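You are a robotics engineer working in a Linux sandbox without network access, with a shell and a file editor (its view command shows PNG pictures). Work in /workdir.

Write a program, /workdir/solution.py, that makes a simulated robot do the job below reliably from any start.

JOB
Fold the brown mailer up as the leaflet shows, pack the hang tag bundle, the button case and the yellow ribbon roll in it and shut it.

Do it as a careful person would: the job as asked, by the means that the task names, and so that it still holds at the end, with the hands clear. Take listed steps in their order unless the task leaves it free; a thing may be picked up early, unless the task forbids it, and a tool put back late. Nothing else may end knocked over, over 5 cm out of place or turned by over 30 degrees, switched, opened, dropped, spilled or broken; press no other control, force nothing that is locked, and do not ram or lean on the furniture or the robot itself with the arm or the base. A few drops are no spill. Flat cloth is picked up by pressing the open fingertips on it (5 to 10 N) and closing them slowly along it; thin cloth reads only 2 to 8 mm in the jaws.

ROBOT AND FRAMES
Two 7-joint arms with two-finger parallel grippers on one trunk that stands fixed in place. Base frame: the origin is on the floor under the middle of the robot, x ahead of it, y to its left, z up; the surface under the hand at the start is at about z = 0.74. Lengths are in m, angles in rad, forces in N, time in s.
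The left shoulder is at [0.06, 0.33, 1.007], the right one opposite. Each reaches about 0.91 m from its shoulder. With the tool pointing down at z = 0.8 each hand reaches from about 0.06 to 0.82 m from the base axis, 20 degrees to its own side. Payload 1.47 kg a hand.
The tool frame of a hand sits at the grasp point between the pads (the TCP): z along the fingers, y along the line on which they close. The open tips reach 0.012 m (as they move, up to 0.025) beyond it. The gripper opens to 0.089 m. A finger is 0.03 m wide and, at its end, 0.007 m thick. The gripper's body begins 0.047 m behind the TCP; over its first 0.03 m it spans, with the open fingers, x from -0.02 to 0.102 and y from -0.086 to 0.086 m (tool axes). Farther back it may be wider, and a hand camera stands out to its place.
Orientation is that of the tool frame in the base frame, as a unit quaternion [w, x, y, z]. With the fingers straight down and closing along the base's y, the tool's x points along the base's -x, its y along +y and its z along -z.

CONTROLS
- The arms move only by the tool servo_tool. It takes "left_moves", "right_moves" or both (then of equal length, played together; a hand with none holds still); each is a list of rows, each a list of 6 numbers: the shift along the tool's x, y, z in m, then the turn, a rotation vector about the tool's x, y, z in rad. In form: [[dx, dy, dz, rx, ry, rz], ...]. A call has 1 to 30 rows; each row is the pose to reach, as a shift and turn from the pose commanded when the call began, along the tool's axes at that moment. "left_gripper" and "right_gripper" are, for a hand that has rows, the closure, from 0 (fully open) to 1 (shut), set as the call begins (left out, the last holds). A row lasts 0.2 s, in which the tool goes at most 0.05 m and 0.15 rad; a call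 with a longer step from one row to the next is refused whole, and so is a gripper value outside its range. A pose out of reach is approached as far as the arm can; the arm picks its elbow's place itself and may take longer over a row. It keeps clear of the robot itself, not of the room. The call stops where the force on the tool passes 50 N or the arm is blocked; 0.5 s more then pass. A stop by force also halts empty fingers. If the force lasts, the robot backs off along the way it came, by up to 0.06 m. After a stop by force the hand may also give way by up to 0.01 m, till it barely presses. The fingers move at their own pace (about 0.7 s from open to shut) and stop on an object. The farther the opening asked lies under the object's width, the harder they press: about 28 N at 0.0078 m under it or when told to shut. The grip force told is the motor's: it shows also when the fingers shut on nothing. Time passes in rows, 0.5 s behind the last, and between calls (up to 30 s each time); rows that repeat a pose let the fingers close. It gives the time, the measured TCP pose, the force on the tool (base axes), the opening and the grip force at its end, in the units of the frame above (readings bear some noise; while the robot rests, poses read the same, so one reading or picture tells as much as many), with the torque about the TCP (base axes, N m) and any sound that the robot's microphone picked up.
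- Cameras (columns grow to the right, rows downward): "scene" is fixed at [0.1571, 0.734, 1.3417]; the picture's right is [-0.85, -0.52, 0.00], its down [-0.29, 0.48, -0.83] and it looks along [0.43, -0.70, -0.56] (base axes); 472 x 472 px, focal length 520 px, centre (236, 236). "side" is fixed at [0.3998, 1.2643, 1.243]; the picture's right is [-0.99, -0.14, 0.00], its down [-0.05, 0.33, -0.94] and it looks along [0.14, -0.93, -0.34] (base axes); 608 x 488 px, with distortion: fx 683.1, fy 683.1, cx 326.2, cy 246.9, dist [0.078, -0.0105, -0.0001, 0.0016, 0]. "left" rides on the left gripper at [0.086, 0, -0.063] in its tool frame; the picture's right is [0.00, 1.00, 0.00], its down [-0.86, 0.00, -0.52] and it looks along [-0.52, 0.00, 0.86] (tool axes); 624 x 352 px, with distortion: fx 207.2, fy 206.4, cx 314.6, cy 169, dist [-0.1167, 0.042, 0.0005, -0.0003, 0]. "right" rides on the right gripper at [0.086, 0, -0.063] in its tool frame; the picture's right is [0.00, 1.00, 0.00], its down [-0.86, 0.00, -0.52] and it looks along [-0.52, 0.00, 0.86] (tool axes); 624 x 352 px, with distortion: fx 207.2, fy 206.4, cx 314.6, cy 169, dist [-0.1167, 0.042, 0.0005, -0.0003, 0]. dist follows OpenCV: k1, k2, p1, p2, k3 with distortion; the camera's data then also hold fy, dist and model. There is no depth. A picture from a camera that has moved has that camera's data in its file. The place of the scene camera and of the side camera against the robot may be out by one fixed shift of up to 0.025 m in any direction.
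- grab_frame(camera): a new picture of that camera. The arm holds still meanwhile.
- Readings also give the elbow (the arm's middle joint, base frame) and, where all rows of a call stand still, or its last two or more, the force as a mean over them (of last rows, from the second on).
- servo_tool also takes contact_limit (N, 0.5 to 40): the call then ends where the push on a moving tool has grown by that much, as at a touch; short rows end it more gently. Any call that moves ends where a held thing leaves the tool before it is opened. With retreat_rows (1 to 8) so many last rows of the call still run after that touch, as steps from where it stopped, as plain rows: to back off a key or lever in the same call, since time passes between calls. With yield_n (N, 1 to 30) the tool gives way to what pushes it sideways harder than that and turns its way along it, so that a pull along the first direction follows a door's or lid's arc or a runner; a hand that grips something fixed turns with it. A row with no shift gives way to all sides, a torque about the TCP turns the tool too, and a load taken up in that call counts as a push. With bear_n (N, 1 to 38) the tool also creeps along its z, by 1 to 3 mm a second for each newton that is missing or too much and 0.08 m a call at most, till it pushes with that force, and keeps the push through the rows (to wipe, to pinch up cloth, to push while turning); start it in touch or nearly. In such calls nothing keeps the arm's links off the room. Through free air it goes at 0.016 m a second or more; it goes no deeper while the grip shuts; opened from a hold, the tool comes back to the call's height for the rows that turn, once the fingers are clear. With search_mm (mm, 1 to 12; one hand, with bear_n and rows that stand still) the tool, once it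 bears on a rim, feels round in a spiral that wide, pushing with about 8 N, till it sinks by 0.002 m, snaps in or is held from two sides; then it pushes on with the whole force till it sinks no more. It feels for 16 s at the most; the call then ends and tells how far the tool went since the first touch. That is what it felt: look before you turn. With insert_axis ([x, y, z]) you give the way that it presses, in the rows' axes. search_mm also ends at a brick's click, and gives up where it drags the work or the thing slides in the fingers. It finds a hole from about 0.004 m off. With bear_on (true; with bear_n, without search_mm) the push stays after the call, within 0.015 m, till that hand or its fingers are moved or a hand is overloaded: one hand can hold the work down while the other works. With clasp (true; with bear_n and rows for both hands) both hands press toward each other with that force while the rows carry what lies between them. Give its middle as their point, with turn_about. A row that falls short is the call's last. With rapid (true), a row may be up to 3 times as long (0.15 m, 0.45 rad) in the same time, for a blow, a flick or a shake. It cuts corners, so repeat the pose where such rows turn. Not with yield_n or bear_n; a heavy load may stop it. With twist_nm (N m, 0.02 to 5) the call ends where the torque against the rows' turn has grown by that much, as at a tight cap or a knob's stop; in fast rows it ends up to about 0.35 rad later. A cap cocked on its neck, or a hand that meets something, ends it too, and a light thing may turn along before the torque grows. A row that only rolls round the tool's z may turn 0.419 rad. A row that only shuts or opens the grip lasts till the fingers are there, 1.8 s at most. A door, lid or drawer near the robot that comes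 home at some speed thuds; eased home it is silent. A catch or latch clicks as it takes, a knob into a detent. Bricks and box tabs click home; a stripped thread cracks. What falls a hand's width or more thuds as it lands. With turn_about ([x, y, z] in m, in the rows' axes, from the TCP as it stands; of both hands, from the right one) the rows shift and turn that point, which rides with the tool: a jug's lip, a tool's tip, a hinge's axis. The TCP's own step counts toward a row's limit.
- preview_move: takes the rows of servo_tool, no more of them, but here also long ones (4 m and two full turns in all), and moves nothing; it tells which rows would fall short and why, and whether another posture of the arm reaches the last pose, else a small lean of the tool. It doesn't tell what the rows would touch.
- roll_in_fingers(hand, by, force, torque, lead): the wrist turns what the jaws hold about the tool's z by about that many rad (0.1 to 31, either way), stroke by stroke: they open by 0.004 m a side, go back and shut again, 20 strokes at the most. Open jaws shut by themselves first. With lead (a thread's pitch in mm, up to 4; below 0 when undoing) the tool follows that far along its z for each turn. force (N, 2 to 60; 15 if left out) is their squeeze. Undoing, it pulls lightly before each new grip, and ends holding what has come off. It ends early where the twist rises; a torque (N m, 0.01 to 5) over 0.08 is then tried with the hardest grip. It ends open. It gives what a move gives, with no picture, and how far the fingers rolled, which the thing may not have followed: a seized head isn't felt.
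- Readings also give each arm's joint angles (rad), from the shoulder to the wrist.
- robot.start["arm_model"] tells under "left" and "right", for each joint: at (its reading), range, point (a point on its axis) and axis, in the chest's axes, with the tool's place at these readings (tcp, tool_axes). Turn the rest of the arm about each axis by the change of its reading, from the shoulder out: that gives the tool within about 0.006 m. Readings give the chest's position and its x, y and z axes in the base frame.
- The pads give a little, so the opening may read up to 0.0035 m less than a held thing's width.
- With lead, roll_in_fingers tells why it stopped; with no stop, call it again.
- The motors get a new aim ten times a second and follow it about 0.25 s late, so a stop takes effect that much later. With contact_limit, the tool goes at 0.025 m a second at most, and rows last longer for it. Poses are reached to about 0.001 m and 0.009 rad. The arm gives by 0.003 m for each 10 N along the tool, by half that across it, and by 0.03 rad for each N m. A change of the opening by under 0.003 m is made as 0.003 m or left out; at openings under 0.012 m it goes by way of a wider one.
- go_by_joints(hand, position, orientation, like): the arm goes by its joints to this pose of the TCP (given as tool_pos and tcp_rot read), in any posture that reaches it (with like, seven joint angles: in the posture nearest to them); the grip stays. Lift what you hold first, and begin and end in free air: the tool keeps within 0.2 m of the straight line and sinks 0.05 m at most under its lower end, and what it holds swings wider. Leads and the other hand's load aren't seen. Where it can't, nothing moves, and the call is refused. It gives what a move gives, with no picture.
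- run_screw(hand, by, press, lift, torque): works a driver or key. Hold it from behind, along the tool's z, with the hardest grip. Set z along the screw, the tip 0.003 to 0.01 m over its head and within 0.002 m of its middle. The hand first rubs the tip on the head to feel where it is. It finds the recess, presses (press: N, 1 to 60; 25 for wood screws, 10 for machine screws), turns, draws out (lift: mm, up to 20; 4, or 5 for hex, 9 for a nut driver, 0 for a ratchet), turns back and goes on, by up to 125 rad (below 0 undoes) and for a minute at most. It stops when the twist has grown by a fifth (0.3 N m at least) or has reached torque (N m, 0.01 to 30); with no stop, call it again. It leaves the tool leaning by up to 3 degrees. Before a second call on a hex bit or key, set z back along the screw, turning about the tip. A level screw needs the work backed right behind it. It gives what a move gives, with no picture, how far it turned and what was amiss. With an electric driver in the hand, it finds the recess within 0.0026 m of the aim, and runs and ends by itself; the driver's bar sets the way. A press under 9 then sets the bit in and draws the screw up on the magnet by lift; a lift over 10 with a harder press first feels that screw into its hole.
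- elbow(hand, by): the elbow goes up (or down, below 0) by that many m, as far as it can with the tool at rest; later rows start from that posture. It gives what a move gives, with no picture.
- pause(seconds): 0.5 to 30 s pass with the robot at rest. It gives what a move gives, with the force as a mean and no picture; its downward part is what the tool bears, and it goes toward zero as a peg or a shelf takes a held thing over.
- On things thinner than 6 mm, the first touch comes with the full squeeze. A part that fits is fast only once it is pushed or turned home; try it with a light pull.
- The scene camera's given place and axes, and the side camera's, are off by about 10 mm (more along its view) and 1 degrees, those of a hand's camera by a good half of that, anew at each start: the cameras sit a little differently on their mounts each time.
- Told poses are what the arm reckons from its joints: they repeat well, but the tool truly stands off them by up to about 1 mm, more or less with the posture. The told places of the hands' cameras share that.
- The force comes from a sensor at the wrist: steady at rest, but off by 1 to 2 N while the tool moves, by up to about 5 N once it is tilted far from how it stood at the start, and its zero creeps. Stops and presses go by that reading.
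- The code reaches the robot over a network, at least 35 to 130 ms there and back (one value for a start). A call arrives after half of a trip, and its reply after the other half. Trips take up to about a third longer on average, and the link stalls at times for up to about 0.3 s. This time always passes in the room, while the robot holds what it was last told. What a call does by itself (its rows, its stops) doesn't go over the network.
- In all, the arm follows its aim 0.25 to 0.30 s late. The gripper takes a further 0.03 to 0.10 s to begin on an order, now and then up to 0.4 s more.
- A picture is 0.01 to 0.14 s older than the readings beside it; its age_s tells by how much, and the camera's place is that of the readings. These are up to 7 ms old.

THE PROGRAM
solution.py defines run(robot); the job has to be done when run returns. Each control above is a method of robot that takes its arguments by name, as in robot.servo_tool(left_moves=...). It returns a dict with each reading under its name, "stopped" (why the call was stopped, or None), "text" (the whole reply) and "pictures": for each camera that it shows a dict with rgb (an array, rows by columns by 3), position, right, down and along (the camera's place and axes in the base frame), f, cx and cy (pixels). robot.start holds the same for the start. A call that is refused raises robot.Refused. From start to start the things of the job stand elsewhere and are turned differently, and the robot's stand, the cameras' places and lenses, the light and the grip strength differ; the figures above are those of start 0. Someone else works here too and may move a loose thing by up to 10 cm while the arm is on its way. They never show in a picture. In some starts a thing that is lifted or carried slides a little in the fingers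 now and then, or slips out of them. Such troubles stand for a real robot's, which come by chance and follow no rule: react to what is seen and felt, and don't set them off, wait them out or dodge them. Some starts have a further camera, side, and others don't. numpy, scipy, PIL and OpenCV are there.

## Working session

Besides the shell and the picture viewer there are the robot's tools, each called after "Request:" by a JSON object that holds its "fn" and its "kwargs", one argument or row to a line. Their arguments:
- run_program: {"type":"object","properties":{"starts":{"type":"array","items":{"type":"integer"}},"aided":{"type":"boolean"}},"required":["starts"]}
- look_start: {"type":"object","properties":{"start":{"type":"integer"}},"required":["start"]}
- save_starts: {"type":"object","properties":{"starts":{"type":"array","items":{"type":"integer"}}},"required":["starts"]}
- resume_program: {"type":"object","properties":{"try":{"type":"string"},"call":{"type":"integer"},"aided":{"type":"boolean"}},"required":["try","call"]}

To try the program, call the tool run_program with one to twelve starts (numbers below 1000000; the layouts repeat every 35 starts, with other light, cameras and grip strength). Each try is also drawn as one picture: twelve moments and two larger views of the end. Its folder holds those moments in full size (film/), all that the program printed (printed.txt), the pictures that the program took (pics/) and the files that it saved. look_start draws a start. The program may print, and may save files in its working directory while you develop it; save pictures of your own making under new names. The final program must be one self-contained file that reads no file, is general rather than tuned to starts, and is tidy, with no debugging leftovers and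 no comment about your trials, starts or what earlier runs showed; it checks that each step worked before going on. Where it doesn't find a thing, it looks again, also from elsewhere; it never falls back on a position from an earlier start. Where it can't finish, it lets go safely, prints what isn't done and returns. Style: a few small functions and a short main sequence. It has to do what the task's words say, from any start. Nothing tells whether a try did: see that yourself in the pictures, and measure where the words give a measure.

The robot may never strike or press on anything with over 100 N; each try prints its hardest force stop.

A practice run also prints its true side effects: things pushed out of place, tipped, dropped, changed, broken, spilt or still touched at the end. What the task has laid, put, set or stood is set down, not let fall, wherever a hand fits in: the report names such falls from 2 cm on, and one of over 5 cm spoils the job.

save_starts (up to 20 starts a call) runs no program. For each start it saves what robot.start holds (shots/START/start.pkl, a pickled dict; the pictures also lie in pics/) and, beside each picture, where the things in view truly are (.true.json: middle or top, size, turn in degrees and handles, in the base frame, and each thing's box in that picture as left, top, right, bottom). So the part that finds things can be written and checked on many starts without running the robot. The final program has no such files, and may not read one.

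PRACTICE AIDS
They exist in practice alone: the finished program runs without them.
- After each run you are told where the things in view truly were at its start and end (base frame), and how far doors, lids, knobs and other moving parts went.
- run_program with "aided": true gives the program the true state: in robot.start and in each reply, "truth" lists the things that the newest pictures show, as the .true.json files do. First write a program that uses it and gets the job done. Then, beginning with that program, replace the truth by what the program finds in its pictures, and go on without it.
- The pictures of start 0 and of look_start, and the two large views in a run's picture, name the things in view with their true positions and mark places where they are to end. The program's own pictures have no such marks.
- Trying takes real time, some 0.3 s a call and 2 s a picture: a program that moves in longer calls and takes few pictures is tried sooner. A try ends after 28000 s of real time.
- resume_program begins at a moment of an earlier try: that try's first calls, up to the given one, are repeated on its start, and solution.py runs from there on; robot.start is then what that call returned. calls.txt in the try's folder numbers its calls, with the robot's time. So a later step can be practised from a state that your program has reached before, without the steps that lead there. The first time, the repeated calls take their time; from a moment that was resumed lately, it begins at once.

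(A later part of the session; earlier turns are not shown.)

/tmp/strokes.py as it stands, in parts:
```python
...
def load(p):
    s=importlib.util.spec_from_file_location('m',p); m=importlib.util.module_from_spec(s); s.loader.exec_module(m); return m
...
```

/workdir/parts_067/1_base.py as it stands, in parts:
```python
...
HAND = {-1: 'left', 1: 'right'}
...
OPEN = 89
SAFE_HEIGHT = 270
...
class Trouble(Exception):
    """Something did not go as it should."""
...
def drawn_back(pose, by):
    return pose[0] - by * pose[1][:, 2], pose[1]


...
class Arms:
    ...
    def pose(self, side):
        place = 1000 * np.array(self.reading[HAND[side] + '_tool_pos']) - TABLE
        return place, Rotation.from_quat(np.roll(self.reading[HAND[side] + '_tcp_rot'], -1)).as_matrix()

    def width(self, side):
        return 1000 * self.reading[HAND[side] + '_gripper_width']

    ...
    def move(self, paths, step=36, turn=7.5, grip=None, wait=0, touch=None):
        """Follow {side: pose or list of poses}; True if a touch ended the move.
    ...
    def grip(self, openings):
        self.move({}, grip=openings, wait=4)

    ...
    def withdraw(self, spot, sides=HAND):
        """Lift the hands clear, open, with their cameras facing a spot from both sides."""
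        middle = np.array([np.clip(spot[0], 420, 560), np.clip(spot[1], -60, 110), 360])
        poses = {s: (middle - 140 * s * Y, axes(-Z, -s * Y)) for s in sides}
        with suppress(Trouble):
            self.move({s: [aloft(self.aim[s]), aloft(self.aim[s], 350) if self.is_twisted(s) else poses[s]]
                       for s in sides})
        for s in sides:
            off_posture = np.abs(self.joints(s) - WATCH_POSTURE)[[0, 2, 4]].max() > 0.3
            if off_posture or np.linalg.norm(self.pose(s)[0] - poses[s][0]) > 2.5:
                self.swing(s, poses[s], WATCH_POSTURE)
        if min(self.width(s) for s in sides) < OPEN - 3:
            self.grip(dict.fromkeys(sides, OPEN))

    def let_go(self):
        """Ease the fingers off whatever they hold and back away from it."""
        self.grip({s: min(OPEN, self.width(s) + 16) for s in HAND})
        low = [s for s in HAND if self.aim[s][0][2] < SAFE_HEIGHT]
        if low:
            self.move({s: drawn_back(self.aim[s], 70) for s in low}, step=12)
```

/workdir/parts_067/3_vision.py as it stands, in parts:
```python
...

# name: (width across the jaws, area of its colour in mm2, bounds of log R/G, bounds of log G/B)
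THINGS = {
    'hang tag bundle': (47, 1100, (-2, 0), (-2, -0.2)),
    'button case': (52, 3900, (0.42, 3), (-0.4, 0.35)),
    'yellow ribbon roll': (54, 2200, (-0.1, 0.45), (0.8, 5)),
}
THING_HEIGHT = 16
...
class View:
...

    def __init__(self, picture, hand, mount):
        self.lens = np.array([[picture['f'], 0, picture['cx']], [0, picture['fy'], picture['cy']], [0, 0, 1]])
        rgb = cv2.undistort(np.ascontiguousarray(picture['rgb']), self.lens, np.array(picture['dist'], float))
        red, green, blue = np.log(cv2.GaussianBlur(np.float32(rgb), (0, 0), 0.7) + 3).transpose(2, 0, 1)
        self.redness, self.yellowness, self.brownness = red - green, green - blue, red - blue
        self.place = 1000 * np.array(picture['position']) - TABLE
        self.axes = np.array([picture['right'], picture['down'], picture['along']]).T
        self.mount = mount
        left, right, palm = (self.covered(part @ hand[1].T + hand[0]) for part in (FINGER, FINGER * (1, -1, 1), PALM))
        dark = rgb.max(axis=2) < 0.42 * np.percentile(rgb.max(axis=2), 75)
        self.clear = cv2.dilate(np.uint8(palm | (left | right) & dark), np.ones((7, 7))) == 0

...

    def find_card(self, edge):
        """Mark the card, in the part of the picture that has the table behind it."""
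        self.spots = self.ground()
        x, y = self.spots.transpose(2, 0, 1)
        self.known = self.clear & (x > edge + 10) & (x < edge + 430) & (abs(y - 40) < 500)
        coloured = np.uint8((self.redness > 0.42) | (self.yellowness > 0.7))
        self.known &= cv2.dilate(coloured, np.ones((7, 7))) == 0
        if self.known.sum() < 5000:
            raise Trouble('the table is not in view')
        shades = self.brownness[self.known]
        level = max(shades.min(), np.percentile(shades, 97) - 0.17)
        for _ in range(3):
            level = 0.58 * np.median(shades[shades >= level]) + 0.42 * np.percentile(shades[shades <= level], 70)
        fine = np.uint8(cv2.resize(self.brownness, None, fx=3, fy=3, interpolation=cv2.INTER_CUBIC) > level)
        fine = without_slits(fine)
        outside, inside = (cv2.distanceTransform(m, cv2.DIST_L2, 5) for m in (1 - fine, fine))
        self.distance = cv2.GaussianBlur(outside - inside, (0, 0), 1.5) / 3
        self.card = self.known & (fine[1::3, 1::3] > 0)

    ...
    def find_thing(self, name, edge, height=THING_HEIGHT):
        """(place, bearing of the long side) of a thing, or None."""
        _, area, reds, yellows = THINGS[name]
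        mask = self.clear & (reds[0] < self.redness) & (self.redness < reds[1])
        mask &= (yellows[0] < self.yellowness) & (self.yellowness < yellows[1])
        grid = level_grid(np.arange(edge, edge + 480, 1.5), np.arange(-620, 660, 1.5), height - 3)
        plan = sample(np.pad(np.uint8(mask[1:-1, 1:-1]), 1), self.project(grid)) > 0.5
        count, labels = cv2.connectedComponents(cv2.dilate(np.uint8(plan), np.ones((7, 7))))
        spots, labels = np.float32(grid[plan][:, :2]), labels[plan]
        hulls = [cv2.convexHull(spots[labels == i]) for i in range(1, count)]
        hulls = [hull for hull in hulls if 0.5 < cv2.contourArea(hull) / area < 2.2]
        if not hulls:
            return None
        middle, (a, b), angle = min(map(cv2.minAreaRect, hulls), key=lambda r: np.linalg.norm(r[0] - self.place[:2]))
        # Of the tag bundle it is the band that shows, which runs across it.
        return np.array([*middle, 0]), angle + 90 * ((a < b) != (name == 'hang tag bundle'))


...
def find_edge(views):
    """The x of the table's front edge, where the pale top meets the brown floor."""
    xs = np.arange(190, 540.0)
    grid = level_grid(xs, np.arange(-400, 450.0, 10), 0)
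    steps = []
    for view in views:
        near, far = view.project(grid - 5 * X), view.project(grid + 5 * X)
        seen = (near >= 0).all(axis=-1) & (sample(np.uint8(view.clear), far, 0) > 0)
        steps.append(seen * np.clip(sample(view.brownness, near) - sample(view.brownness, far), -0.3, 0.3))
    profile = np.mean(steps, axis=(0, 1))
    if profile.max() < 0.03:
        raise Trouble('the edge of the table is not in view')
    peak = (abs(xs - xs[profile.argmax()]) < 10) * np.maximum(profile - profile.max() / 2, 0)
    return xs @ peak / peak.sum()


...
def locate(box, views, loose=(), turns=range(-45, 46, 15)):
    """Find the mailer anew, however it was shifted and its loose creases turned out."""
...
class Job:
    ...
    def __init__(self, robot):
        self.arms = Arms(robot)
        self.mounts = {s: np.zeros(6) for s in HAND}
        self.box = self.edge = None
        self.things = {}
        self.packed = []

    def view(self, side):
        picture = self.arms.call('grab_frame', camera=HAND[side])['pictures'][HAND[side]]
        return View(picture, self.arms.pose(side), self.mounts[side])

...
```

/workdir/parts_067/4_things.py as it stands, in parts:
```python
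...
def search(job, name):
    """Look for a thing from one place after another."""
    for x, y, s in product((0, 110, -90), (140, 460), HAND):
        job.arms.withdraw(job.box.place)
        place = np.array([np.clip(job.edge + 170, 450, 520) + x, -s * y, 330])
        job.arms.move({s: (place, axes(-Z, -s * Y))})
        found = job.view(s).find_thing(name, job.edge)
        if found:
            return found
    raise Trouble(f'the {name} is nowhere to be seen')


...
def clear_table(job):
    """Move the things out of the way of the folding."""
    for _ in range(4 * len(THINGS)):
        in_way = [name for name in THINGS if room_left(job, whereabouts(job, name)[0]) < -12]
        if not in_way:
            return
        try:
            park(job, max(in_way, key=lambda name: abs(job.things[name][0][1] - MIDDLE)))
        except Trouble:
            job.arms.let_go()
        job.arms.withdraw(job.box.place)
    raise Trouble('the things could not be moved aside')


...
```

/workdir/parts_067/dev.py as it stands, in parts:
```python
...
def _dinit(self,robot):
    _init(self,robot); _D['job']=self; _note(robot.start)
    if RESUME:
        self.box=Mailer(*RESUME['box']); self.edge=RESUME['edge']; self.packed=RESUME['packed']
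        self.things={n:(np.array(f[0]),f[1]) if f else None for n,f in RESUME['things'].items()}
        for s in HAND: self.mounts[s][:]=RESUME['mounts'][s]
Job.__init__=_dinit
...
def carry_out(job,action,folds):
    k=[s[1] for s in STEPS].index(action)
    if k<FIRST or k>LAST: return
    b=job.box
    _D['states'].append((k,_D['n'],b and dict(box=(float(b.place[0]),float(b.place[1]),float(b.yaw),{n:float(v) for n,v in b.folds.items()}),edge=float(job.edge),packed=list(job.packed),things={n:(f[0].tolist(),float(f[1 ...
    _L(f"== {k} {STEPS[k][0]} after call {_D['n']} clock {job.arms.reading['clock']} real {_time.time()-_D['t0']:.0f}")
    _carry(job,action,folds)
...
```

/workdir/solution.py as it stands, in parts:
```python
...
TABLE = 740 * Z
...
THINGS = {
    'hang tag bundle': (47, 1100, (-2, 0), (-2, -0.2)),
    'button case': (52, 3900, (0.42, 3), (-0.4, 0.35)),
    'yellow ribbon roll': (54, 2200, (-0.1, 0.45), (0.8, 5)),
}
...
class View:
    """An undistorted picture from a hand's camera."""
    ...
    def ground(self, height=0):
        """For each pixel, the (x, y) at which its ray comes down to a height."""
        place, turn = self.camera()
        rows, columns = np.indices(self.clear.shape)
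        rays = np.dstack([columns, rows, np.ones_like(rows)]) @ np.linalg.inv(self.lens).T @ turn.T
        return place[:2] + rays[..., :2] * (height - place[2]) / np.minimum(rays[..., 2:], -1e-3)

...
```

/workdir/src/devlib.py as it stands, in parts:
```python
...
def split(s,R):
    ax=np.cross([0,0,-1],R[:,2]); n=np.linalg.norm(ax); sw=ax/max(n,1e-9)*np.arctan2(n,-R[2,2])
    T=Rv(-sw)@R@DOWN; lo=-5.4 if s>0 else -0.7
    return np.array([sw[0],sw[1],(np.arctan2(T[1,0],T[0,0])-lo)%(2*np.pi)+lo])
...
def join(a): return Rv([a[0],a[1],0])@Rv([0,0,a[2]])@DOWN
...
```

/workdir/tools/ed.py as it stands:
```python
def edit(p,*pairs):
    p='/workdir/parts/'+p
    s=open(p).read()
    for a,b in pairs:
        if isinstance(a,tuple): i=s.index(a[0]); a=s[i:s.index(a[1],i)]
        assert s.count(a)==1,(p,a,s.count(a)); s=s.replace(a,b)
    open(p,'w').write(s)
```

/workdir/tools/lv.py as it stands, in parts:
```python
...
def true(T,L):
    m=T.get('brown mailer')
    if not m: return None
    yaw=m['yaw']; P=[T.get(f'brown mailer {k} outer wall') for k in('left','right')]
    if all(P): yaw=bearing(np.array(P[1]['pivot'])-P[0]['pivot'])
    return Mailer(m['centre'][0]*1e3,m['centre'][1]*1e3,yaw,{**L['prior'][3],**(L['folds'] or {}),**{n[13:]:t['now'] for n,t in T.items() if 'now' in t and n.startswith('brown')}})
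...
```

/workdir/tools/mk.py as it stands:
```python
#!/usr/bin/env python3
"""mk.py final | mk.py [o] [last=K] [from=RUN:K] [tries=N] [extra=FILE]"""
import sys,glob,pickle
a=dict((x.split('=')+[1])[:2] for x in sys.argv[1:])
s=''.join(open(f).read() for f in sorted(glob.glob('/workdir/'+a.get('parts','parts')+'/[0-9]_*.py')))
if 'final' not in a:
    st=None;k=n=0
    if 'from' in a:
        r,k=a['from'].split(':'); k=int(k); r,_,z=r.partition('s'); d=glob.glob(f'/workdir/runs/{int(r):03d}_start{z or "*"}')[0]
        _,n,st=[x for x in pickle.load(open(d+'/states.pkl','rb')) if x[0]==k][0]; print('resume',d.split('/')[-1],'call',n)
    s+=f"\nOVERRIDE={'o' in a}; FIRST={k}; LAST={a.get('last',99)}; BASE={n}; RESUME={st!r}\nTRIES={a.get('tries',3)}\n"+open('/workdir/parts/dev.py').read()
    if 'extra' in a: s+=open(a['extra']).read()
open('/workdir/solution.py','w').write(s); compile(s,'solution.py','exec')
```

```bash
cd /workdir; (cd tools; python3 mk.py final); cat > tools/cast.py <<'EOF'
import sys,json,glob,pickle,os; sys.path.insert(0,'/workdir')
from solution import *
np.set_printoptions(suppress=True,precision=2,linewidth=200)
def view(f):
    p=json.load(open(f[:-3]+'json')); p['rgb']=cv2.imread(f)[:,:,::-1]
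    A=np.array([p['right'],p['down'],p['along']]).T; M=np.array([[0,1,0],[-.857,0,-.515],[-.515,0,.857]]).T
    R=A@M.T; return View(p,(1e3*np.array(p['position'])-TABLE-R@(86,0,-63),R),np.zeros(6)),p['rgb']
if __name__=='__main__':
  rows=[]
  for d in sorted(glob.glob('/workdir/shots/*'),key=lambda d:int(os.path.basename(d))):
    for h in('left','right'):
        f=f'{d}/pics/000_{h}.png'; v,rgb=view(f); T={x['name']:x for x in json.load(open(f[:-3]+'true.json'))['things']}
        S=json.load(open(d+'/pics/000_scene.true.json'))['things']; m=[x for x in S if x['name']=='brown mailer'][0]
        g=v.ground(); c=np.array(m['centre'][:2])*1e3
        reg=v.clear&(g[...,0]>c[0]-60)&(g[...,0]<c[0]+200)&(abs(g[...,1])<500)
        b=v.brownness[reg]; tab=reg&(v.brownness<=np.percentile(b,40))
        card=v.clear&(np.linalg.norm(g-c,axis=2)<50)
        col=lambda k:np.array([np.median(v.redness[k]),np.median(v.yellowness[k])]) if k.sum()>3 else np.full(2,np.nan)
        r=[col(tab),col(card)]
        for n in THINGS:
            x=T.get(n)
            if x:
                k=v.clear&(np.linalg.norm(v.ground(16)-np.array(x['centre'][:2])*1e3,axis=2)<32)
                sc={'hang tag bundle':-v.brownness,'button case':v.redness,'yellow ribbon roll':v.yellowness}[n]
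                if k.sum()>30: k&=sc>=np.percentile(sc[k],80)
                r.append(col(k))
            else: r.append(np.full(2,np.nan))
        rows.append((os.path.basename(d),h,np.array(r),np.median(rgb[tab],axis=0)))
  pickle.dump(rows,open('/tmp/cast.pkl','wb'))
  A=np.array([r[2] for r in rows])
  for i,n in enumerate(['table','card',*THINGS]):
    print(n,'raw',*np.nanpercentile(A[:,i],[0,5,50,95,100],axis=0).T,'\n     rel',*np.nanpercentile(A[:,i]-A[:,0],[0,5,50,95,100],axis=0).T)
  for r in sorted(rows,key=lambda r:r[2][0].sum())[:4]+sorted(rows,key=lambda r:r[2][0].sum())[-6:]: print(r[0],r[1],*r[2],r[3])
EOF
python3 tools/cast.py
```

```text
table raw [-0.04  0.01  0.07  0.12  0.28] [0.01 0.12 0.17 0.23 0.29] 
     rel [0. 0. 0. 0. 0.] [0. 0. 0. 0. 0.]
card raw [0.09 0.13 0.21 0.26 0.41] [0.27 0.29 0.35 0.39 0.46] 
     rel [0.12 0.12 0.13 0.17 0.2 ] [0.15 0.16 0.17 0.2  0.33]
hang tag bundle raw [-0.37 -0.33 -0.23 -0.05  0.19] [-0.51 -0.49 -0.43 -0.19  0.18] 
     rel [-0.35 -0.34 -0.31 -0.14 -0.  ] [-0.65 -0.63 -0.61 -0.39 -0.03]
button case raw [0.36 0.47 0.69 0.87 0.96] [-0.13 -0.08 -0.02  0.08  0.32] 
     rel [0.32 0.42 0.62 0.79 0.81] [-0.25 -0.24 -0.19 -0.07  0.1 ]
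yellow ribbon roll raw [0.1  0.15 0.22 0.28 0.43] [0.61 0.71 1.09 1.51 1.65] 
     rel [0.11 0.12 0.15 0.18 0.22] [0.47 0.56 0.93 1.33 1.43]
13 right [0.   0.01] [0.2  0.34] [-0.21 -0.42] [0.41 0.07] [0.22 1.13] [255. 255. 253.]
1 right [0.   0.05] [0.16 0.35] [-0.21 -0.42] [0.51 0.05] [0.22 1.29] [255.  255.  233.5]
2015 left [-0.03  0.12] [0.12 0.3 ] [-0.37 -0.51] [ 0.73 -0.11] [nan nan] [183. 188. 167.]
3 right [-0.04  0.13] [0.09 0.3 ] [-0.34 -0.47] [ 0.48 -0.03] [0.12 1.  ] [213. 222. 197.]
4 right [0.12 0.21] [0.25 0.37] [-0.19 -0.42] [nan nan] [0.27 1.29] [187. 165. 133.]
23 right [0.14 0.2 ] [0.28 0.36] [-0.17 -0.42] [nan nan] [0.28 1.3 ] [163. 141. 114.]
2012 right [0.11 0.23] [0.25 0.39] [-0.2  -0.39] [0.69 0.04] [0.29 1.56] [186. 166. 131.]
2012 left [0.15 0.23] [0.29 0.39] [-0.17 -0.39] [ 0.96 -0.02] [nan nan] [188. 161. 127.]
2014 right [0.13 0.26] [0.26 0.43] [-0.17 -0.36] [nan nan] [0.28 1.65] [227. 198. 153.]
909 right [0.28 0.29] [0.41 0.46] [ 0.19 -0.08] [nan nan] [0.43 1.07] [209. 156. 116.]
```

```bash
cd /workdir; cat > tools/cast2.py <<'EOF'
from cast import *
from multiprocessing import Pool
def one(d):
    fs=[f for f in sorted(glob.glob(d+'/pics/*.png')) if not os.path.basename(f).startswith('000')]
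    if len(fs)<4 or int(os.path.basename(fs[0])[:3])>6: return []
    V=[view(f)[0] for f in fs[:2]]
    try: edge=find_edge(V)
    except Trouble: return []
    out=[]
    for f,v in zip(fs,V):
        x,y=v.ground().transpose(2,0,1); reg=v.clear&(x>edge+10)&(x<edge+430)&(abs(y-40)<500)
        b=v.brownness; col=lambda k:np.array([np.median(v.redness[k]),np.median(v.yellowness[k])])
        p=np.percentile(b[reg],[30,86,94,96]); card=reg&(b>(p[0]+p[2])/2)
        out.append((os.path.basename(d),f[-9:-4],card.sum()/reg.sum(),col(card),col(reg&(b>p[1])&(b<p[2])),col(reg&(b<p[0]))))
    return out
if __name__=='__main__':
    ds={d.split('start')[-1]:d for d in sorted(glob.glob('/workdir/runs/0[3-6]*')) if len(glob.glob(d+'/pics/00[1-6]_*.png'))>=2}
    R=sum(Pool(8).map(one,list(ds.values())),[])
    print(len(R)); q=[0,5,50,95,100]
    print('share',np.percentile([r[2] for r in R],q))
    print('card',*np.percentile([r[3] for r in R],q,axis=0).T)
    print('est-card',*np.percentile([r[4]-r[3] for r in R],q,axis=0).T)
    print('card-table',*np.percentile([r[3]-r[5] for r in R],q,axis=0).T)
    for r in sorted(R,key=lambda r:r[2])[:5]: print(r)
EOF
cd tools; nproc; python3 cast2.py
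```

```text
2
140
share [0.24 0.25 0.32 0.36 0.37]
card [0.09 0.15 0.2  0.25 0.41] [0.27 0.29 0.34 0.39 0.45]
est-card [0.   0.   0.   0.01 0.02] [0.   0.   0.01 0.01 0.01]
card-table [0.12 0.12 0.14 0.19 0.27] [0.15 0.16 0.17 0.22 0.34]
('060_start28', '_left', np.float64(0.23761946722700467), array([0.18, 0.33], dtype=float32), array([0.18, 0.33], dtype=float32), array([0.04, 0.15], dtype=float32))
('060_start28', 'right', np.float64(0.2428178109639197), array([0.2, 0.3], dtype=float32), array([0.2, 0.3], dtype=float32), array([0.06, 0.12], dtype=float32))
('060_start18', '_left', np.float64(0.24387790438812024), array([0.16, 0.3 ], dtype=float32), array([0.17, 0.31], dtype=float32), array([0.03, 0.14], dtype=float32))
('067_start763', 'right', np.float64(0.24652658662092625), array([0.21, 0.36], dtype=float32), array([0.21, 0.36], dtype=float32), array([0.07, 0.19], dtype=float32))
('056_start23', '_left', np.float64(0.24732574776861757), array([0.23, 0.34], dtype=float32), array([0.23, 0.34], dtype=float32), array([0.09, 0.17], dtype=float32))
```

```bash
cd /workdir; cp solution.py /tmp/old_solution.py; cd tools; python3 - <<'EOF'
from ed import edit
edit('3_vision.py',
('''# name: (width across the jaws, area of its colour in mm2, bounds of log R/G, bounds of log G/B)
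THINGS = {
    'hang tag bundle': (47, 1100, (-2, 0), (-2, -0.2)),
    'button case': (52, 3900, (0.42, 3), (-0.4, 0.35)),
    'yellow ribbon roll': (54, 2200, (-0.1, 0.45), (0.8, 5)),
}''','''# name: (width across the jaws, area of its colour in mm2, bounds of its redness, bounds of its yellowness)
THINGS = {
    'hang tag bundle': (47, 1100, (-2, -0.2), (-2, -0.54)),
    'button case': (52, 3900, (0.22, 3), (-0.74, 0)),
    'yellow ribbon roll': (54, 2200, (-0.3, 0.25), (0.46, 5)),
}'''),
('def __init__(self, picture, hand, mount):','def __init__(self, picture, hand, mount, card_colour):'),
('''        self.redness, self.yellowness, self.brownness = red - green, green - blue, red - blue
''','''        self.colour, self.brownness = np.dstack([red - green, green - blue]), red - blue
'''),
('''        self.mount = mount
''','''        self.mount, self.card_colour = mount, card_colour
'''),
('''    def find_card(self, edge):
        """Mark the card, in the part of the picture that has the table behind it."""
        self.spots = self.ground()
        x, y = self.spots.transpose(2, 0, 1)
        self.known = self.clear & (x > edge + 10) & (x < edge + 430) & (abs(y - 40) < 500)
        coloured = np.uint8((self.redness > 0.42) | (self.yellowness > 0.7))
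        self.known &= cv2.dilate(coloured, np.ones((7, 7))) == 0
        if self.known.sum() < 5000:
            raise Trouble('the table is not in view')
        shades''','''    def over_table(self, edge):
        """The part of the picture that has the table behind it."""
        x, y = self.ground().transpose(2, 0, 1)
        part = self.clear & (x > edge + 10) & (x < edge + 430) & (abs(y - 40) < 500)
        if part.sum() < 8000:
            raise Trouble('the table is not in view')
        return part

    def learn_card_colour(self, edge):
        """Take the colour of the flat blank, which is the brownest wide thing on the table."""
        part = self.over_table(edge)
        low, high = np.percentile(self.brownness[part], (86, 94))
        self.card_colour[:] = np.median(self.colour[part & (self.brownness >= low) & (self.brownness <= high)], axis=0)

    def hues(self):
        """Redness and yellowness, counted from those of the card so that the camera's colour cast drops out."""
        return (self.colour - self.card_colour).transpose(2, 0, 1)

    def find_card(self, edge):
        """Mark the card and the distance from its outline."""
        redness, yellowness = self.hues()
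        coloured = cv2.dilate(np.uint8((redness > 0.22) | (yellowness > 0.36)), np.ones((7, 7)))
        self.spots, self.known = self.ground(), self.over_table(edge) & (coloured == 0)
        shades'''),
('''        mask = self.clear & (reds[0] < self.redness) & (self.redness < reds[1])
        mask &= (yellows[0] < self.yellowness) & (self.yellowness < yellows[1])
''','''        redness, yellowness = self.hues()
        mask = self.clear & (reds[0] < redness) & (redness < reds[1])
        mask &= (yellows[0] < yellowness) & (yellowness < yellows[1])
'''),
('''        self.mounts = {s: np.zeros(6) for s in HAND}
''','''        self.mounts = {s: np.zeros(6) for s in HAND}
        self.card_colours = {s: np.zeros(2) for s in HAND}
'''),
('self.arms.pose(side), self.mounts[side])','self.arms.pose(side), self.mounts[side], self.card_colours[side])'),
('''        for view in views:
            view.find_card(self.edge)
        box = locate(Mailer''','''        for view in views:
            view.learn_card_colour(self.edge)
            view.find_card(self.edge)
        box = locate(Mailer'''),
)
edit('4_things.py',
('''        found = job.view(s).find_thing(name, job.edge)
        if found:
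            return found
    raise''','''        found = job.view(s).find_thing(name, job.edge)
        job.arms.withdraw(job.box.place)
        if found:
            return found
    raise'''),
('''    """Look for a thing from one place after another."""
    for x, y, s in product((0, 110, -90), (140, 460), HAND):
        job.arms.withdraw(job.box.place)
''','''    """Look for a thing from one place after another."""
    job.arms.withdraw(job.box.place)
    for x, y, s in product((0, 110, -90), (140, 460), HAND):
'''))
edit('1_base.py',
('''        self.grip({s: min(OPEN, self.width(s) + 16) for s in HAND})
        low = [s for s in HAND if self.aim[s][0][2] < SAFE_HEIGHT]
        if low:
            self.move({s: drawn_back(self.aim[s], 70) for s in low}, step=12)
''','''        with suppress(Trouble):
            self.grip({s: min(OPEN, self.width(s) + 16) for s in HAND})
        low = [s for s in HAND if self.aim[s][0][2] < SAFE_HEIGHT]
        if low:
            with suppress(Trouble):
                self.move({s: drawn_back(self.aim[s], 70) for s in low}, step=12)
'''))
edit('6_main.py',
('''            with suppress(Trouble):
                job.arms.let_go()
                job.arms.withdraw''','''            job.arms.let_go()
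            with suppress(Trouble):
                job.arms.withdraw'''))
edit('dev.py',
("        for s in HAND: self.mounts[s][:]=RESUME['mounts'][s]","        for s in HAND: self.mounts[s][:]=RESUME['mounts'][s]; self.card_colours[s][:]=RESUME.get('cc',{}).get(s,(0.2,0.34))"),
("mounts={s:m.tolist() for s,m in job.mounts.items()})","mounts={s:m.tolist() for s,m in job.mounts.items()},cc={s:m.tolist() for s,m in job.card_colours.items()})"))
EOF
python3 mk.py final; awk 'length>120' ../solution.py
cat > cmpcol.py <<'EOF'
import sys,json,glob,os; sys.path.insert(0,'/workdir'); sys.path.insert(0,'/tmp')
import solution as N, old_solution as O, numpy as np, cv2
from multiprocessing import Pool
np.set_printoptions(suppress=True,precision=2,linewidth=200)
def load(f):
    p=json.load(open(f[:-3]+'json')); p['rgb']=cv2.imread(f)[:,:,::-1]
    A=np.array([p['right'],p['down'],p['along']]).T; M=np.array([[0,1,0],[-.857,0,-.515],[-.515,0,.857]]).T
    R=A@M.T; return p,(1e3*np.array(p['position'])-N.TABLE-R@(86,0,-63),R),np.zeros(6)
def one(d):
    cv2.setNumThreads(1)
    fs=[f for f in sorted(glob.glob(d+'/pics/*.png')) if not os.path.basename(f).startswith('000')]
    cc={'t':np.zeros(2),'f':np.zeros(2)}; key=lambda f:'f' if 'left' in f else 't'
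    V=[N.View(*load(f),cc[key(f)]) for f in fs[:2]]; edge=N.find_edge(V)
    for v in V: v.learn_card_colour(edge)
    out=[];diffs=[];kn=[]
    for f in fs:
        a=load(f); n=N.View(*a,cc[key(f)]); o=O.View(*a)
        for name in N.THINGS:
            x,y=n.find_thing(name,edge),o.find_thing(name,edge)
            if x and y: 
                e=np.linalg.norm(x[0]-y[0]); diffs.append(e)
                if e>4 and np.linalg.norm(x[0]-n.place*(1,1,0))<300: out.append(f"{os.path.basename(f)[:5]}{name[:3]}d{e:.0f}")
            elif x or y: out.append(f"{os.path.basename(f)[:5]}{name[:3]}{'+' if x else '-'}{np.linalg.norm((x or y)[0]-n.place):.0f}")
        if n.place[2]>380:
            n.find_card(edge); o.find_card(edge); kn.append(((n.card^o.card).sum()/o.card.sum(),n.known.sum()))
    return f"{os.path.basename(d)} {cc['f']}{cc['t']} n{len(diffs)} card{max(k[0] for k in kn):.3f} known{min(k[1] for k in kn)} "+' '.join(out)
if __name__=='__main__':
    for r in Pool(2).imap(one,sorted(sum((glob.glob(f'/workdir/runs/{a}') for a in sys.argv[1:]),[]))): print(r,flush=True)
EOF
time python3 cmpcol.py '067_*' '062_*' '060_start13' '060_start1'
```

```text
062_start106 [0.19 0.34][0.22 0.41] n55 card0.043 known49516 296_ryel-541 339_ryeld8 376_rbut+484 396_lbut+480 416_lbut+475
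062_start142 [0.19 0.31][0.15 0.31] n60 card0.049 known49702 255_lyel+772 271_lyel+773
062_start178 [0.19 0.36][0.22 0.35] n79 card0.017 known49904 248_lyel-759 342_lyel-755 343_ryel+530 413_rbut-478
062_start214 [0.17 0.32][0.18 0.31] n34 card0.022 known51557 190_lyel+749 242_lyel+748 379_lyel+751
062_start251 [0.17 0.34][0.24 0.41] n60 card0.099 known51118 313_rbut-739 371_ryel-180 447_lbut+475
062_start288 [0.22 0.31][0.18 0.31] n56 card0.067 known51088 038_ryeld8 115_lhan-789 135_lhan-789 174_lhan-784 210_lyel+763 235_lyel+761 276_lyel+761 397_lbutd14
062_start325 [0.15 0.28][0.21 0.33] n47 card0.021 known51838 011_lhan-701 011_lyel+714 095_lhan-797 113_lhan-798 133_lhan-798 152_lhan-792 172_lhan-791 208_lhan-784 233_lyel+757 273_lyel+759 288_lhan-788 326_lyel+762 351_lhan-330 367_lyel+765
062_start361 [0.18 0.36][0.21 0.38] n58 card0.054 known47941 003_lhan+690 126_lyel-783 146_lyel-783 184_lyel-779 194_lyel-762 300_lyel-762 301_rbut-749
062_start399 [0.23 0.38][0.22 0.36] n56 card0.035 known50850 012_rbut-721 099_rbut-764 114_lhan+787 131_lhan+785 131_lyel-773 151_lhan+784 169_lhan+780 189_lhan+781 199_lyel-761 306_lyel-763 307_rbut-742 345_ryel-524 409_lbut-476 413_lbut-476
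062_start435 [0.22 0.37][0.26 0.41] n66 card0.124 known34025 116_rbut-754 174_rbut-762 292_ryel-543 329_lyel-766 330_ryel-548 346_lyel-764 347_ryel-546 350_lyel-721 353_ryel-541 378_lyel-766 399_lyel-767
062_start471 [0.24 0.36][0.2  0.35] n46 card0.026 known35072 003_lyel-734 206_lyel-769 262_lyel-768 359_lyel-770
062_start507 [0.18 0.32][0.16 0.3 ] n53 card0.056 known51656 078_lhan-788 079_rbut+808 096_lhan-788 097_rbut+811 118_rbut+811 136_lhan-781 137_rbut+817 358_rbutd8
067_start1002 [0.21 0.37][0.23 0.35] n53 card0.034 known50847 121_lyel-779 137_lhan+812 137_lyel-777 157_lyel-777 176_lhan+808 176_lyel-773 196_lyel-774 197_rbut-828 206_lhan+782 231_lhan+781 297_lhan+781 312_lhan+779 349_lhan+781 349_lyel-755 392_rbut-480
067_start603 [0.21 0.37][0.2  0.36] n74 card0.034 known49593 077_lyel-813 093_lhan+776 093_lyel-779 180_lyel-750 206_lhan+756 231_lhan+755 231_lyel-749 286_lhan+757 329_ryeld5 432_lbut-477
067_start646 [0.22 0.34][0.2  0.34] n43 card0.015 known34535 
067_start685 [0.21 0.4 ][0.23 0.42] n72 card0.139 known49997 039_ryel-339 056_lyel-726 060_ryeld5 092_lyel-780 109_lyel-781 168_lyel-774 169_rbut-738 178_lhan+760 204_lhan+758 230_lhan+758 323_lhan+755 323_lyel-764 327_ryeld7 408_lbutd6
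067_start727 [0.2  0.35][0.19 0.35] n43 card0.025 known50209 
067_start763 [0.17 0.34][0.21 0.36] n82 card0.049 known49329 366_lyel+785
067_start799 [0.25 0.37][0.22 0.36] n69 card0.057 known51222 038_ryeld5 130_lyel-784 323_ryel+536 344_ryel-542 366_ryel+535
067_start835 [0.25 0.43][0.21 0.35] n51 card0.085 known50653 011_lhan+674 011_lyel-731 069_lyel-838 087_lyel-836 108_lyel-837 128_lyel-831 149_lyel-831 159_lyel-803 185_lyel-803 211_lyel-805 251_lyel-803 268_lyel-804 305_lyel-804 326_lyel-804 348_lyel-805
067_start873 [0.24 0.36][0.25 0.35] n49 card0.102 known50122 012_rbut-750 073_lyel-743 074_rbut-776 139_lyel-787 188_lyel-755 296_rbut-751 355_lyel-748 356_rbut-753 361_lhan+332 416_lbutd12
067_start909 [0.18 0.36][0.41 0.45] n53 card2.085 known50180 013_rhan+490 013_rbut-736 021_rhan+240 042_rhan+223 050_lyel-727 053_rhan+222 060_lyel-728 063_rhan+222 073_rhan+222 080_lyel-731 083_rhan+223 090_lyel-728 092_rhan+222 102_rhan+222 112_rhan+223 121_rhan+222 128_lyel-728 131_rhan+222 140_rhan+222 147_rhan+495 147_rbut-738 153_rhan+222 162_rhan+222 171_rhan+224 181_rhan+224 188_lyel-726 190_rhan+224 197_lyel-728 199_rhan+222 206_lyel-725 208_rhan+222 214_lyel-727 217_rhan+224 226_rhan+223 235_rhan+222 244_rhan+222 253_rhan+223 259_lyel-838 260_rhan+495 260_rbut-737 263_lyel-726 265_rhan+222 274_rhan+223 283_rhan+222 289_lyel-726 291_rhan+222 300_rhan+222 308_rhan+222 317_rhan+222 325_rhan+221 334_rhan+223 342_rhan+223 351_rhan+222 357_lyel-728 359_rhan+224 366_lyel-838 367_rhan+495 367_rbut-737
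067_start920 [0.17 0.34][0.15 0.28] n54 card0.086 known51904 109_rbut+751 178_rbut+771 230_rbut+768 270_rbut+769 285_rbut+775 323_rbut+768 386_rbut+482
067_start964 [0.21 0.38][0.18 0.35] n50 card0.025 known51524 018_lyel+343 074_lyel-790 203_lyel-758 228_lyel-757 284_lyel-756 350_lyeld8 365_lyel-755
real	6m33.952s
user	11m33.553s
sys	0m50.743s
```

```bash
cd /workdir/tools; cat > showmask.py <<'EOF'
from cmpcol import *
ims=[]
for r in sys.argv[1:]:
    d='/workdir/runs/'+r
    fs=[f for f in sorted(glob.glob(d+'/pics/*.png')) if not os.path.basename(f).startswith('000')]
    cc={'t':np.zeros(2),'f':np.zeros(2)}; key=lambda f:'f' if 'left' in f else 't'
    V=[N.View(*load(f),cc[key(f)]) for f in fs[:2]]; edge=N.find_edge(V)
    for v in V: v.learn_card_colour(edge)
    best=None
    for f in fs:
        a=load(f); n=N.View(*a,cc[key(f)]); o=O.View(*a)
        if n.place[2]>380:
            n.find_card(edge); o.find_card(edge); e=(n.card^o.card).sum()/o.card.sum()
            if not best or e>best[0]: best=e,a,n,o,f
    e,a,n,o,f=best; im=cv2.undistort(np.ascontiguousarray(a[0]['rgb'][:,:,::-1]),n.lens,np.array(a[0]['dist']))
    row=[im]
    for v in(o,n):
        m=im.copy(); m[~v.known]//=3; m[v.card]=m[v.card]*0.6+(0,100,0); row.append(m)
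    ims.append(np.hstack([x[40:300,112:512] for x in row])); print(f,e)
cv2.imwrite('/workdir/view/a.png',np.vstack(ims))
EOF
python3 showmask.py 067_start685 067_start920 062_start435
```

```text
/workdir/runs/067_start685/pics/346_right.png 0.13901262063845582
/workdir/runs/067_start920/pics/390_right.png 0.0860597439544808
/workdir/runs/062_start435/pics/359_right.png 0.12376237623762376
```

View /workdir/view/a.png

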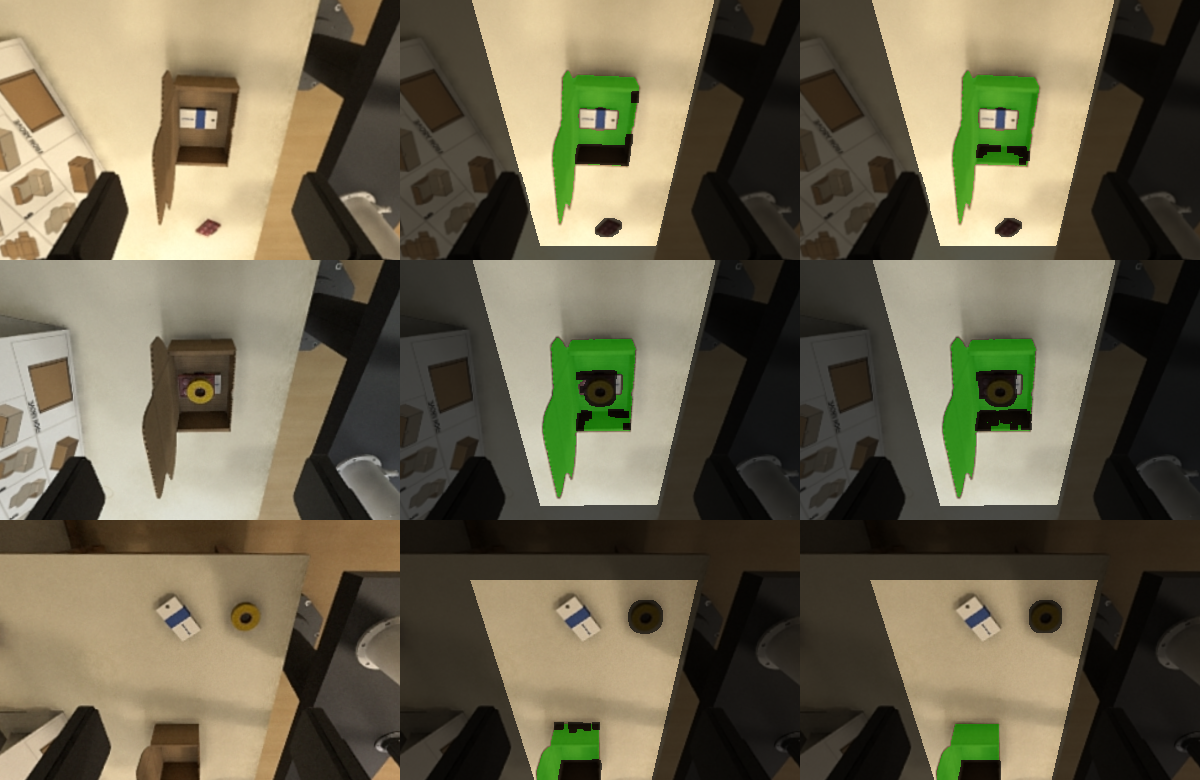

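```bash
cd /workdir; cmp <(cat parts/[0-9]_*.py) solution.py && echo same; python3 -m pyflakes solution.py 2>/dev/null; python3 -c "
print([(n,n%35) for n in (1101,1138,1175,1212,1249,1286,1323,1360,1397,1434)])"
```

```text
same
[(1101, 16), (1138, 18), (1175, 20), (1212, 22), (1249, 24), (1286, 26), (1323, 28), (1360, 30), (1397, 32), (1434, 34)]
```

Request:
{"fn": "run_program", "kwargs": {
  "starts": [909,1002,1101,1138,1175,1212,1249,1286,1323,1360,1397,1434]
}}

```text
start 909: the program ran to its end; ended at 999 s after 420 calls; force stops 0; side effects: none; picture: runs/070_start909/film.png
truly, at the start (base frame, m): brown mailer middle [0.488, 0.146, 0.741], turned -61.0 degrees; hang tag bundle middle [0.746, -0.066, 0.748], turned 4.0 degrees; brown mailer inside top [0.492, 0.148, 0.743], turned -61.0 degrees; button case middle [0.572, 0.506, 0.748], turned 13.0 degrees; yellow ribbon roll middle [0.589, -0.179, 0.748], turned -105.0 degrees; brown mailer left outer wall middle [0.428, 0.255, 0.741], turned to -0.0 degrees (shut 90.0, open 0.0); brown mailer left wall top middle [0.411, 0.286, 0.741], turned to 0.0 degrees (shut 90.0, open 0.0); brown mailer left front ear middle [0.354, 0.204, 0.741], turned to -0.0 degrees (shut 90.0, open 0.0); brown mailer left inner wall middle [0.394, 0.316, 0.741], turned to 0.0 degrees (shut 90.0, open 0.0); brown mailer left back ear middle [0.51, 0.291, 0.741], turned to 0.0 degrees (shut 90.0, open 0.0); brown mailer front wall middle [0.409, 0.102, 0.741], turned to 0.0 degrees (shut 90.0, open 0.0); brown mailer back wall middle [0.568, 0.19, 0.741], turned to -0.0 degrees (shut 90.0, open 0.0); brown mailer left lid wing middle [0.595, 0.325, 0.741], turned to 0.0 degrees (shut 90.0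, open 0.0); brown mailer lid middle [0.645, 0.233, 0.741], turned to -0.0 degrees (shut 90.0, open 0.0); brown mailer right front ear middle [0.467, 0.001, 0.741], turned to -0.0 degrees (shut 90.0, open 0.0); brown mailer right outer wall middle [0.549, 0.036, 0.741], turned to -0.0 degrees (shut 90.0, open 0.0)
truly, at the end (base frame, m): brown mailer middle [0.517, 0.025, 0.741], turned -91.0 degrees; hang tag bundle middle [0.515, 0.025, 0.751], turned 180.0 degrees; brown mailer inside top [0.521, 0.025, 0.743], turned -91.0 degrees; button case middle [0.53, 0.025, 0.767], turned 180.0 degrees; yellow ribbon roll middle [0.519, 0.025, 0.784], turned -28.0 degrees; brown mailer left wall top middle [0.518, 0.115, 0.804], turned to 94.9 degrees (shut 90.0, open 0.0); brown mailer right wall top middle [0.516, -0.065, 0.804], turned to 92.1 degrees (shut 90.0, open 0.0); brown mailer left lid wing middle [0.518, 0.108, 0.78], turned to 88.0 degrees (shut 90.0, open 0.0); brown mailer right lid wing middle [0.516, -0.058, 0.78], turned to 89.0 degrees (shut 90.0, open 0.0); brown mailer lid middle [0.517, 0.025, 0.803], turned to 90.2 degrees (shut 90.0, open 0.0); brown mailer left outer wall middle [0.518, 0.118, 0.773], turned to 89.6 degrees (shut 90.0, open 0.0); brown mailer right outer wall middle [0.516, -0.069, 0.773], turned to 89.6 degrees (shut 90.0, open 0.0); brown mailer left inner wall middle [0.518, 0.112, 0.773], turned to 85.4 degrees (shut 90.0, open 0.0); brown mailer right inner wall middle [0.516, -0.062, 0.773], turned to 87.2 degrees (shut 90.0, open 0.0); brown mailer left front ear middle [0.485, 0.115, 0.772], turned to 89.5 degrees (shut 90.0, open 0.0); brown mailer right front ear middle [0.483, -0.065, 0.772], turned to 89.5 degrees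 (shut 90.0, open 0.0)
truly, parts that move: brown mailer left outer wall turns from 90 (shut) to 0 (open) degrees: -0 at the start, -0.1 to 90.4 on the way, 89.6 at the end; brown mailer left wall top turns from 90 (shut) to 0 (open) degrees: 0 at the start, -0.4 to 99.4 on the way, 94.9 at the end; brown mailer left front ear turns from 90 (shut) to 0 (open) degrees: -0 at the start, -5.9 to 149.7 on the way, 89.5 at the end; brown mailer left inner wall turns from 90 (shut) to 0 (open) degrees: 0 at the start, 0 to 108.5 on the way, 85.4 at the end; brown mailer left back ear turns from 90 (shut) to 0 (open) degrees: 0 at the start, -1.2 to 149.7 on the way, 89.5 at the end; brown mailer front wall turns from 90 (shut) to 0 (open) degrees: 0 at the start, 0 to 137.7 on the way, 89.2 at the end; brown mailer back wall turns from 90 (shut) to 0 (open) degrees: -0 at the start, -0.7 to 91.2 on the way, 91.2 at the end; brown mailer left lid wing turns from 90 (shut) to 0 (open) degrees: 0 at the start, -0.1 to 93.6 on the way, 88 at the end
The mailer is folded, packed and shut.

start 1002: the program ran to its end; ended at 1020 s after 423 calls; force stops 0; side effects: none; picture: runs/070_start1002/film.png
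truly, at the start (base frame, m): brown mailer middle [0.602, 0.18, 0.741], turned 92.0 degrees; hang tag bundle middle [0.753, -0.192, 0.748], turned -112.0 degrees; brown mailer inside top [0.598, 0.18, 0.743], turned 92.0 degrees; button case middle [0.654, 0.511, 0.748], turned -49.0 degrees; yellow ribbon roll middle [0.566, -0.216, 0.748], turned -159.0 degrees; brown mailer right back ear middle [0.508, 0.292, 0.741], turned to 0.0 degrees (shut 90.0, open 0.0); brown mailer right lid wing middle [0.418, 0.278, 0.741], turned to 0.0 degrees (shut 90.0, open 0.0); brown mailer left lid wing middle [0.427, 0.067, 0.741], turned to 0.0 degrees (shut 90.0, open 0.0); brown mailer left back ear middle [0.518, 0.06, 0.741], turned to 0.0 degrees (shut 90.0, open 0.0); brown mailer left inner wall middle [0.611, -0.014, 0.741], turned to 0.0 degrees (shut 90.0, open 0.0); brown mailer right wall top middle [0.596, 0.34, 0.741], turned to 0.0 degrees (shut 90.0, open 0.0); brown mailer right inner wall middle [0.594, 0.374, 0.741], turned to 0.0 degrees (shut 90.0, open 0.0); brown mailer left wall top middle [0.609, 0.02, 0.741], turned to 0.0 degrees (shut 90.0, open 0.0); brown mailer right outer wall middle [0.597, 0.305, 0.741], turned to -0.0 degrees (shut 90.0, open 0.0); brown mailer left outer wall middle [0.608, 0.055, 0.741], turned to -0.0 degrees (shut 90.0, open 0.0); brown mailer back wall middle [0.512, 0.176, 0.741], turned to -0.0 degrees (shut 90.0, open 0.0)
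truly, at the end (base frame, m): brown mailer middle [0.511, 0.026, 0.741], turned -91.0 degrees; hang tag bundle middle [0.519, 0.027, 0.751], turned 0.0 degrees; brown mailer inside top [0.515, 0.026, 0.743], turned -91.0 degrees; button case middle [0.521, 0.028, 0.767], turned -180.0 degrees; yellow ribbon roll middle [0.513, 0.026, 0.784], turned -68.0 degrees; brown mailer right wall top middle [0.509, -0.064, 0.804], turned to 92.2 degrees (shut 90.0, open 0.0); brown mailer left wall top middle [0.512, 0.116, 0.804], turned to 94.8 degrees (shut 90.0, open 0.0); brown mailer right lid wing middle [0.51, -0.056, 0.779], turned to 89.0 degrees (shut 90.0, open 0.0); brown mailer left lid wing middle [0.512, 0.109, 0.779], turned to 88.0 degrees (shut 90.0, open 0.0); brown mailer lid middle [0.511, 0.026, 0.802], turned to 91.0 degrees (shut 90.0, open 0.0); brown mailer right outer wall middle [0.509, -0.067, 0.773], turned to 89.6 degrees (shut 90.0, open 0.0); brown mailer left outer wall middle [0.512, 0.12, 0.773], turned to 89.6 degrees (shut 90.0, open 0.0); brown mailer right inner wall middle [0.509, -0.06, 0.773], turned to 87.1 degrees (shut 90.0, open 0.0); brown mailer left inner wall middle [0.512, 0.113, 0.773], turned to 85.4 degrees (shut 90.0, open 0.0); brown mailer left front ear middle [0.479, 0.117, 0.772], turned to 89.5 degrees (shut 90.0, open 0.0); brown mailer right front ear middle [0.476, -0.064, 0.772], turned to 89.5 degrees (shut 90.0, open 0.0)
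truly, parts that move: brown mailer right back ear turns from 90 (shut) to 0 (open) degrees: 0 at the start, -3.7 to 147.6 on the way, 89.5 at the end; brown mailer right lid wing turns from 90 (shut) to 0 (open) degrees: 0 at the start, -0.2 to 92.5 on the way, 89 at the end; brown mailer left lid wing turns from 90 (shut) to 0 (open) degrees: 0 at the start, -0.1 to 93.5 on the way, 88 at the end; brown mailer left back ear turns from 90 (shut) to 0 (open) degrees: 0 at the start, -1.2 to 149.8 on the way, 89.5 at the end; brown mailer left inner wall turns from 90 (shut) to 0 (open) degrees: 0 at the start, 0 to 107.9 on the way, 85.4 at the end; brown mailer right wall top turns from 90 (shut) to 0 (open) degrees: 0 at the start, -0.5 to 94.3 on the way, 92.2 at the end; brown mailer right inner wall turns from 90 (shut) to 0 (open) degrees: 0 at the start, 0 to 109.9 on the way, 87.1 at the end; brown mailer left wall top turns from 90 (shut) to 0 (open) degrees: 0 at the start, -0.5 to 99.4 on the way, 94.8 at the end
The mailer is folded, packed and shut.

start 1101: the program ran to its end; ended at 916 s after 391 calls; force stops 0; side effects: none; picture: runs/070_start1101/film.png
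truly, at the start (base frame, m): brown mailer middle [0.549, -0.023, 0.741], turned -74.0 degrees; hang tag bundle middle [0.757, -0.37, 0.748], turned -51.0 degrees; brown mailer inside top [0.553, -0.022, 0.743], turned -74.0 degrees; button case middle [0.704, 0.373, 0.748], turned -82.0 degrees; yellow ribbon roll middle [0.533, -0.42, 0.748], turned 37.0 degrees; brown mailer left inner wall middle [0.494, 0.163, 0.741], turned to 0.0 degrees (shut 90.0, open 0.0); brown mailer left wall top middle [0.504, 0.13, 0.741], turned to 0.0 degrees (shut 90.0, open 0.0); brown mailer right front ear middle [0.496, -0.16, 0.741], turned to -0.0 degrees (shut 90.0, open 0.0); brown mailer left front ear middle [0.43, 0.063, 0.741], turned to -0.0 degrees (shut 90.0, open 0.0); brown mailer left outer wall middle [0.513, 0.097, 0.741], turned to -0.0 degrees (shut 90.0, open 0.0); brown mailer front wall middle [0.462, -0.049, 0.741], turned to 0.0 degrees (shut 90.0, open 0.0); brown mailer left back ear middle [0.601, 0.113, 0.741], turned to 0.0 degrees (shut 90.0, open 0.0); brown mailer right outer wall middle [0.584, -0.143, 0.741], turned to -0.0 degrees (shut 90.0, open 0.0); brown mailer right wall top middle [0.594, -0.177, 0.741], turned to 0.0 degrees (shut 90.0, open 0.0); brown mailer right inner wall middle [0.604, -0.209, 0.741], turned to 0.0 degrees (shut 90.0, open 0.0); brown mailer back wall middle [0.636, 0.003, 0.741], turned to -0.0 degrees (shut 90.0, open 0.0)
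truly, at the end (base frame, m): brown mailer middle [0.509, 0.025, 0.741], turned -88.0 degrees; hang tag bundle middle [0.52, 0.025, 0.751], turned 2.0 degrees; brown mailer inside top [0.513, 0.025, 0.743], turned -88.0 degrees; button case middle [0.518, 0.026, 0.767], turned -178.0 degrees; yellow ribbon roll middle [0.514, 0.025, 0.784], turned 109.0 degrees; brown mailer right wall top middle [0.512, -0.065, 0.804], turned to 92.1 degrees (shut 90.0, open 0.0); brown mailer left wall top middle [0.506, 0.115, 0.804], turned to 93.7 degrees (shut 90.0, open 0.0); brown mailer right lid wing middle [0.512, -0.058, 0.779], turned to 89.0 degrees (shut 90.0, open 0.0); brown mailer left lid wing middle [0.507, 0.107, 0.779], turned to 89.0 degrees (shut 90.0, open 0.0); brown mailer lid middle [0.509, 0.025, 0.803], turned to 90.5 degrees (shut 90.0, open 0.0); brown mailer right outer wall middle [0.512, -0.069, 0.773], turned to 89.6 degrees (shut 90.0, open 0.0); brown mailer left outer wall middle [0.506, 0.118, 0.773], turned to 89.6 degrees (shut 90.0, open 0.0); brown mailer right inner wall middle [0.512, -0.062, 0.773], turned to 87.3 degrees (shut 90.0, open 0.0); brown mailer left inner wall middle [0.506, 0.111, 0.773], turned to 85.7 degrees (shut 90.0, open 0.0); brown mailer right front ear middle [0.479, -0.066, 0.772], turned to 89.5 degrees (shut 90.0, open 0.0); brown mailer left back ear middle [0.538, 0.116, 0.771], turned to 89.5 degrees (shut 90.0, open 0.0)
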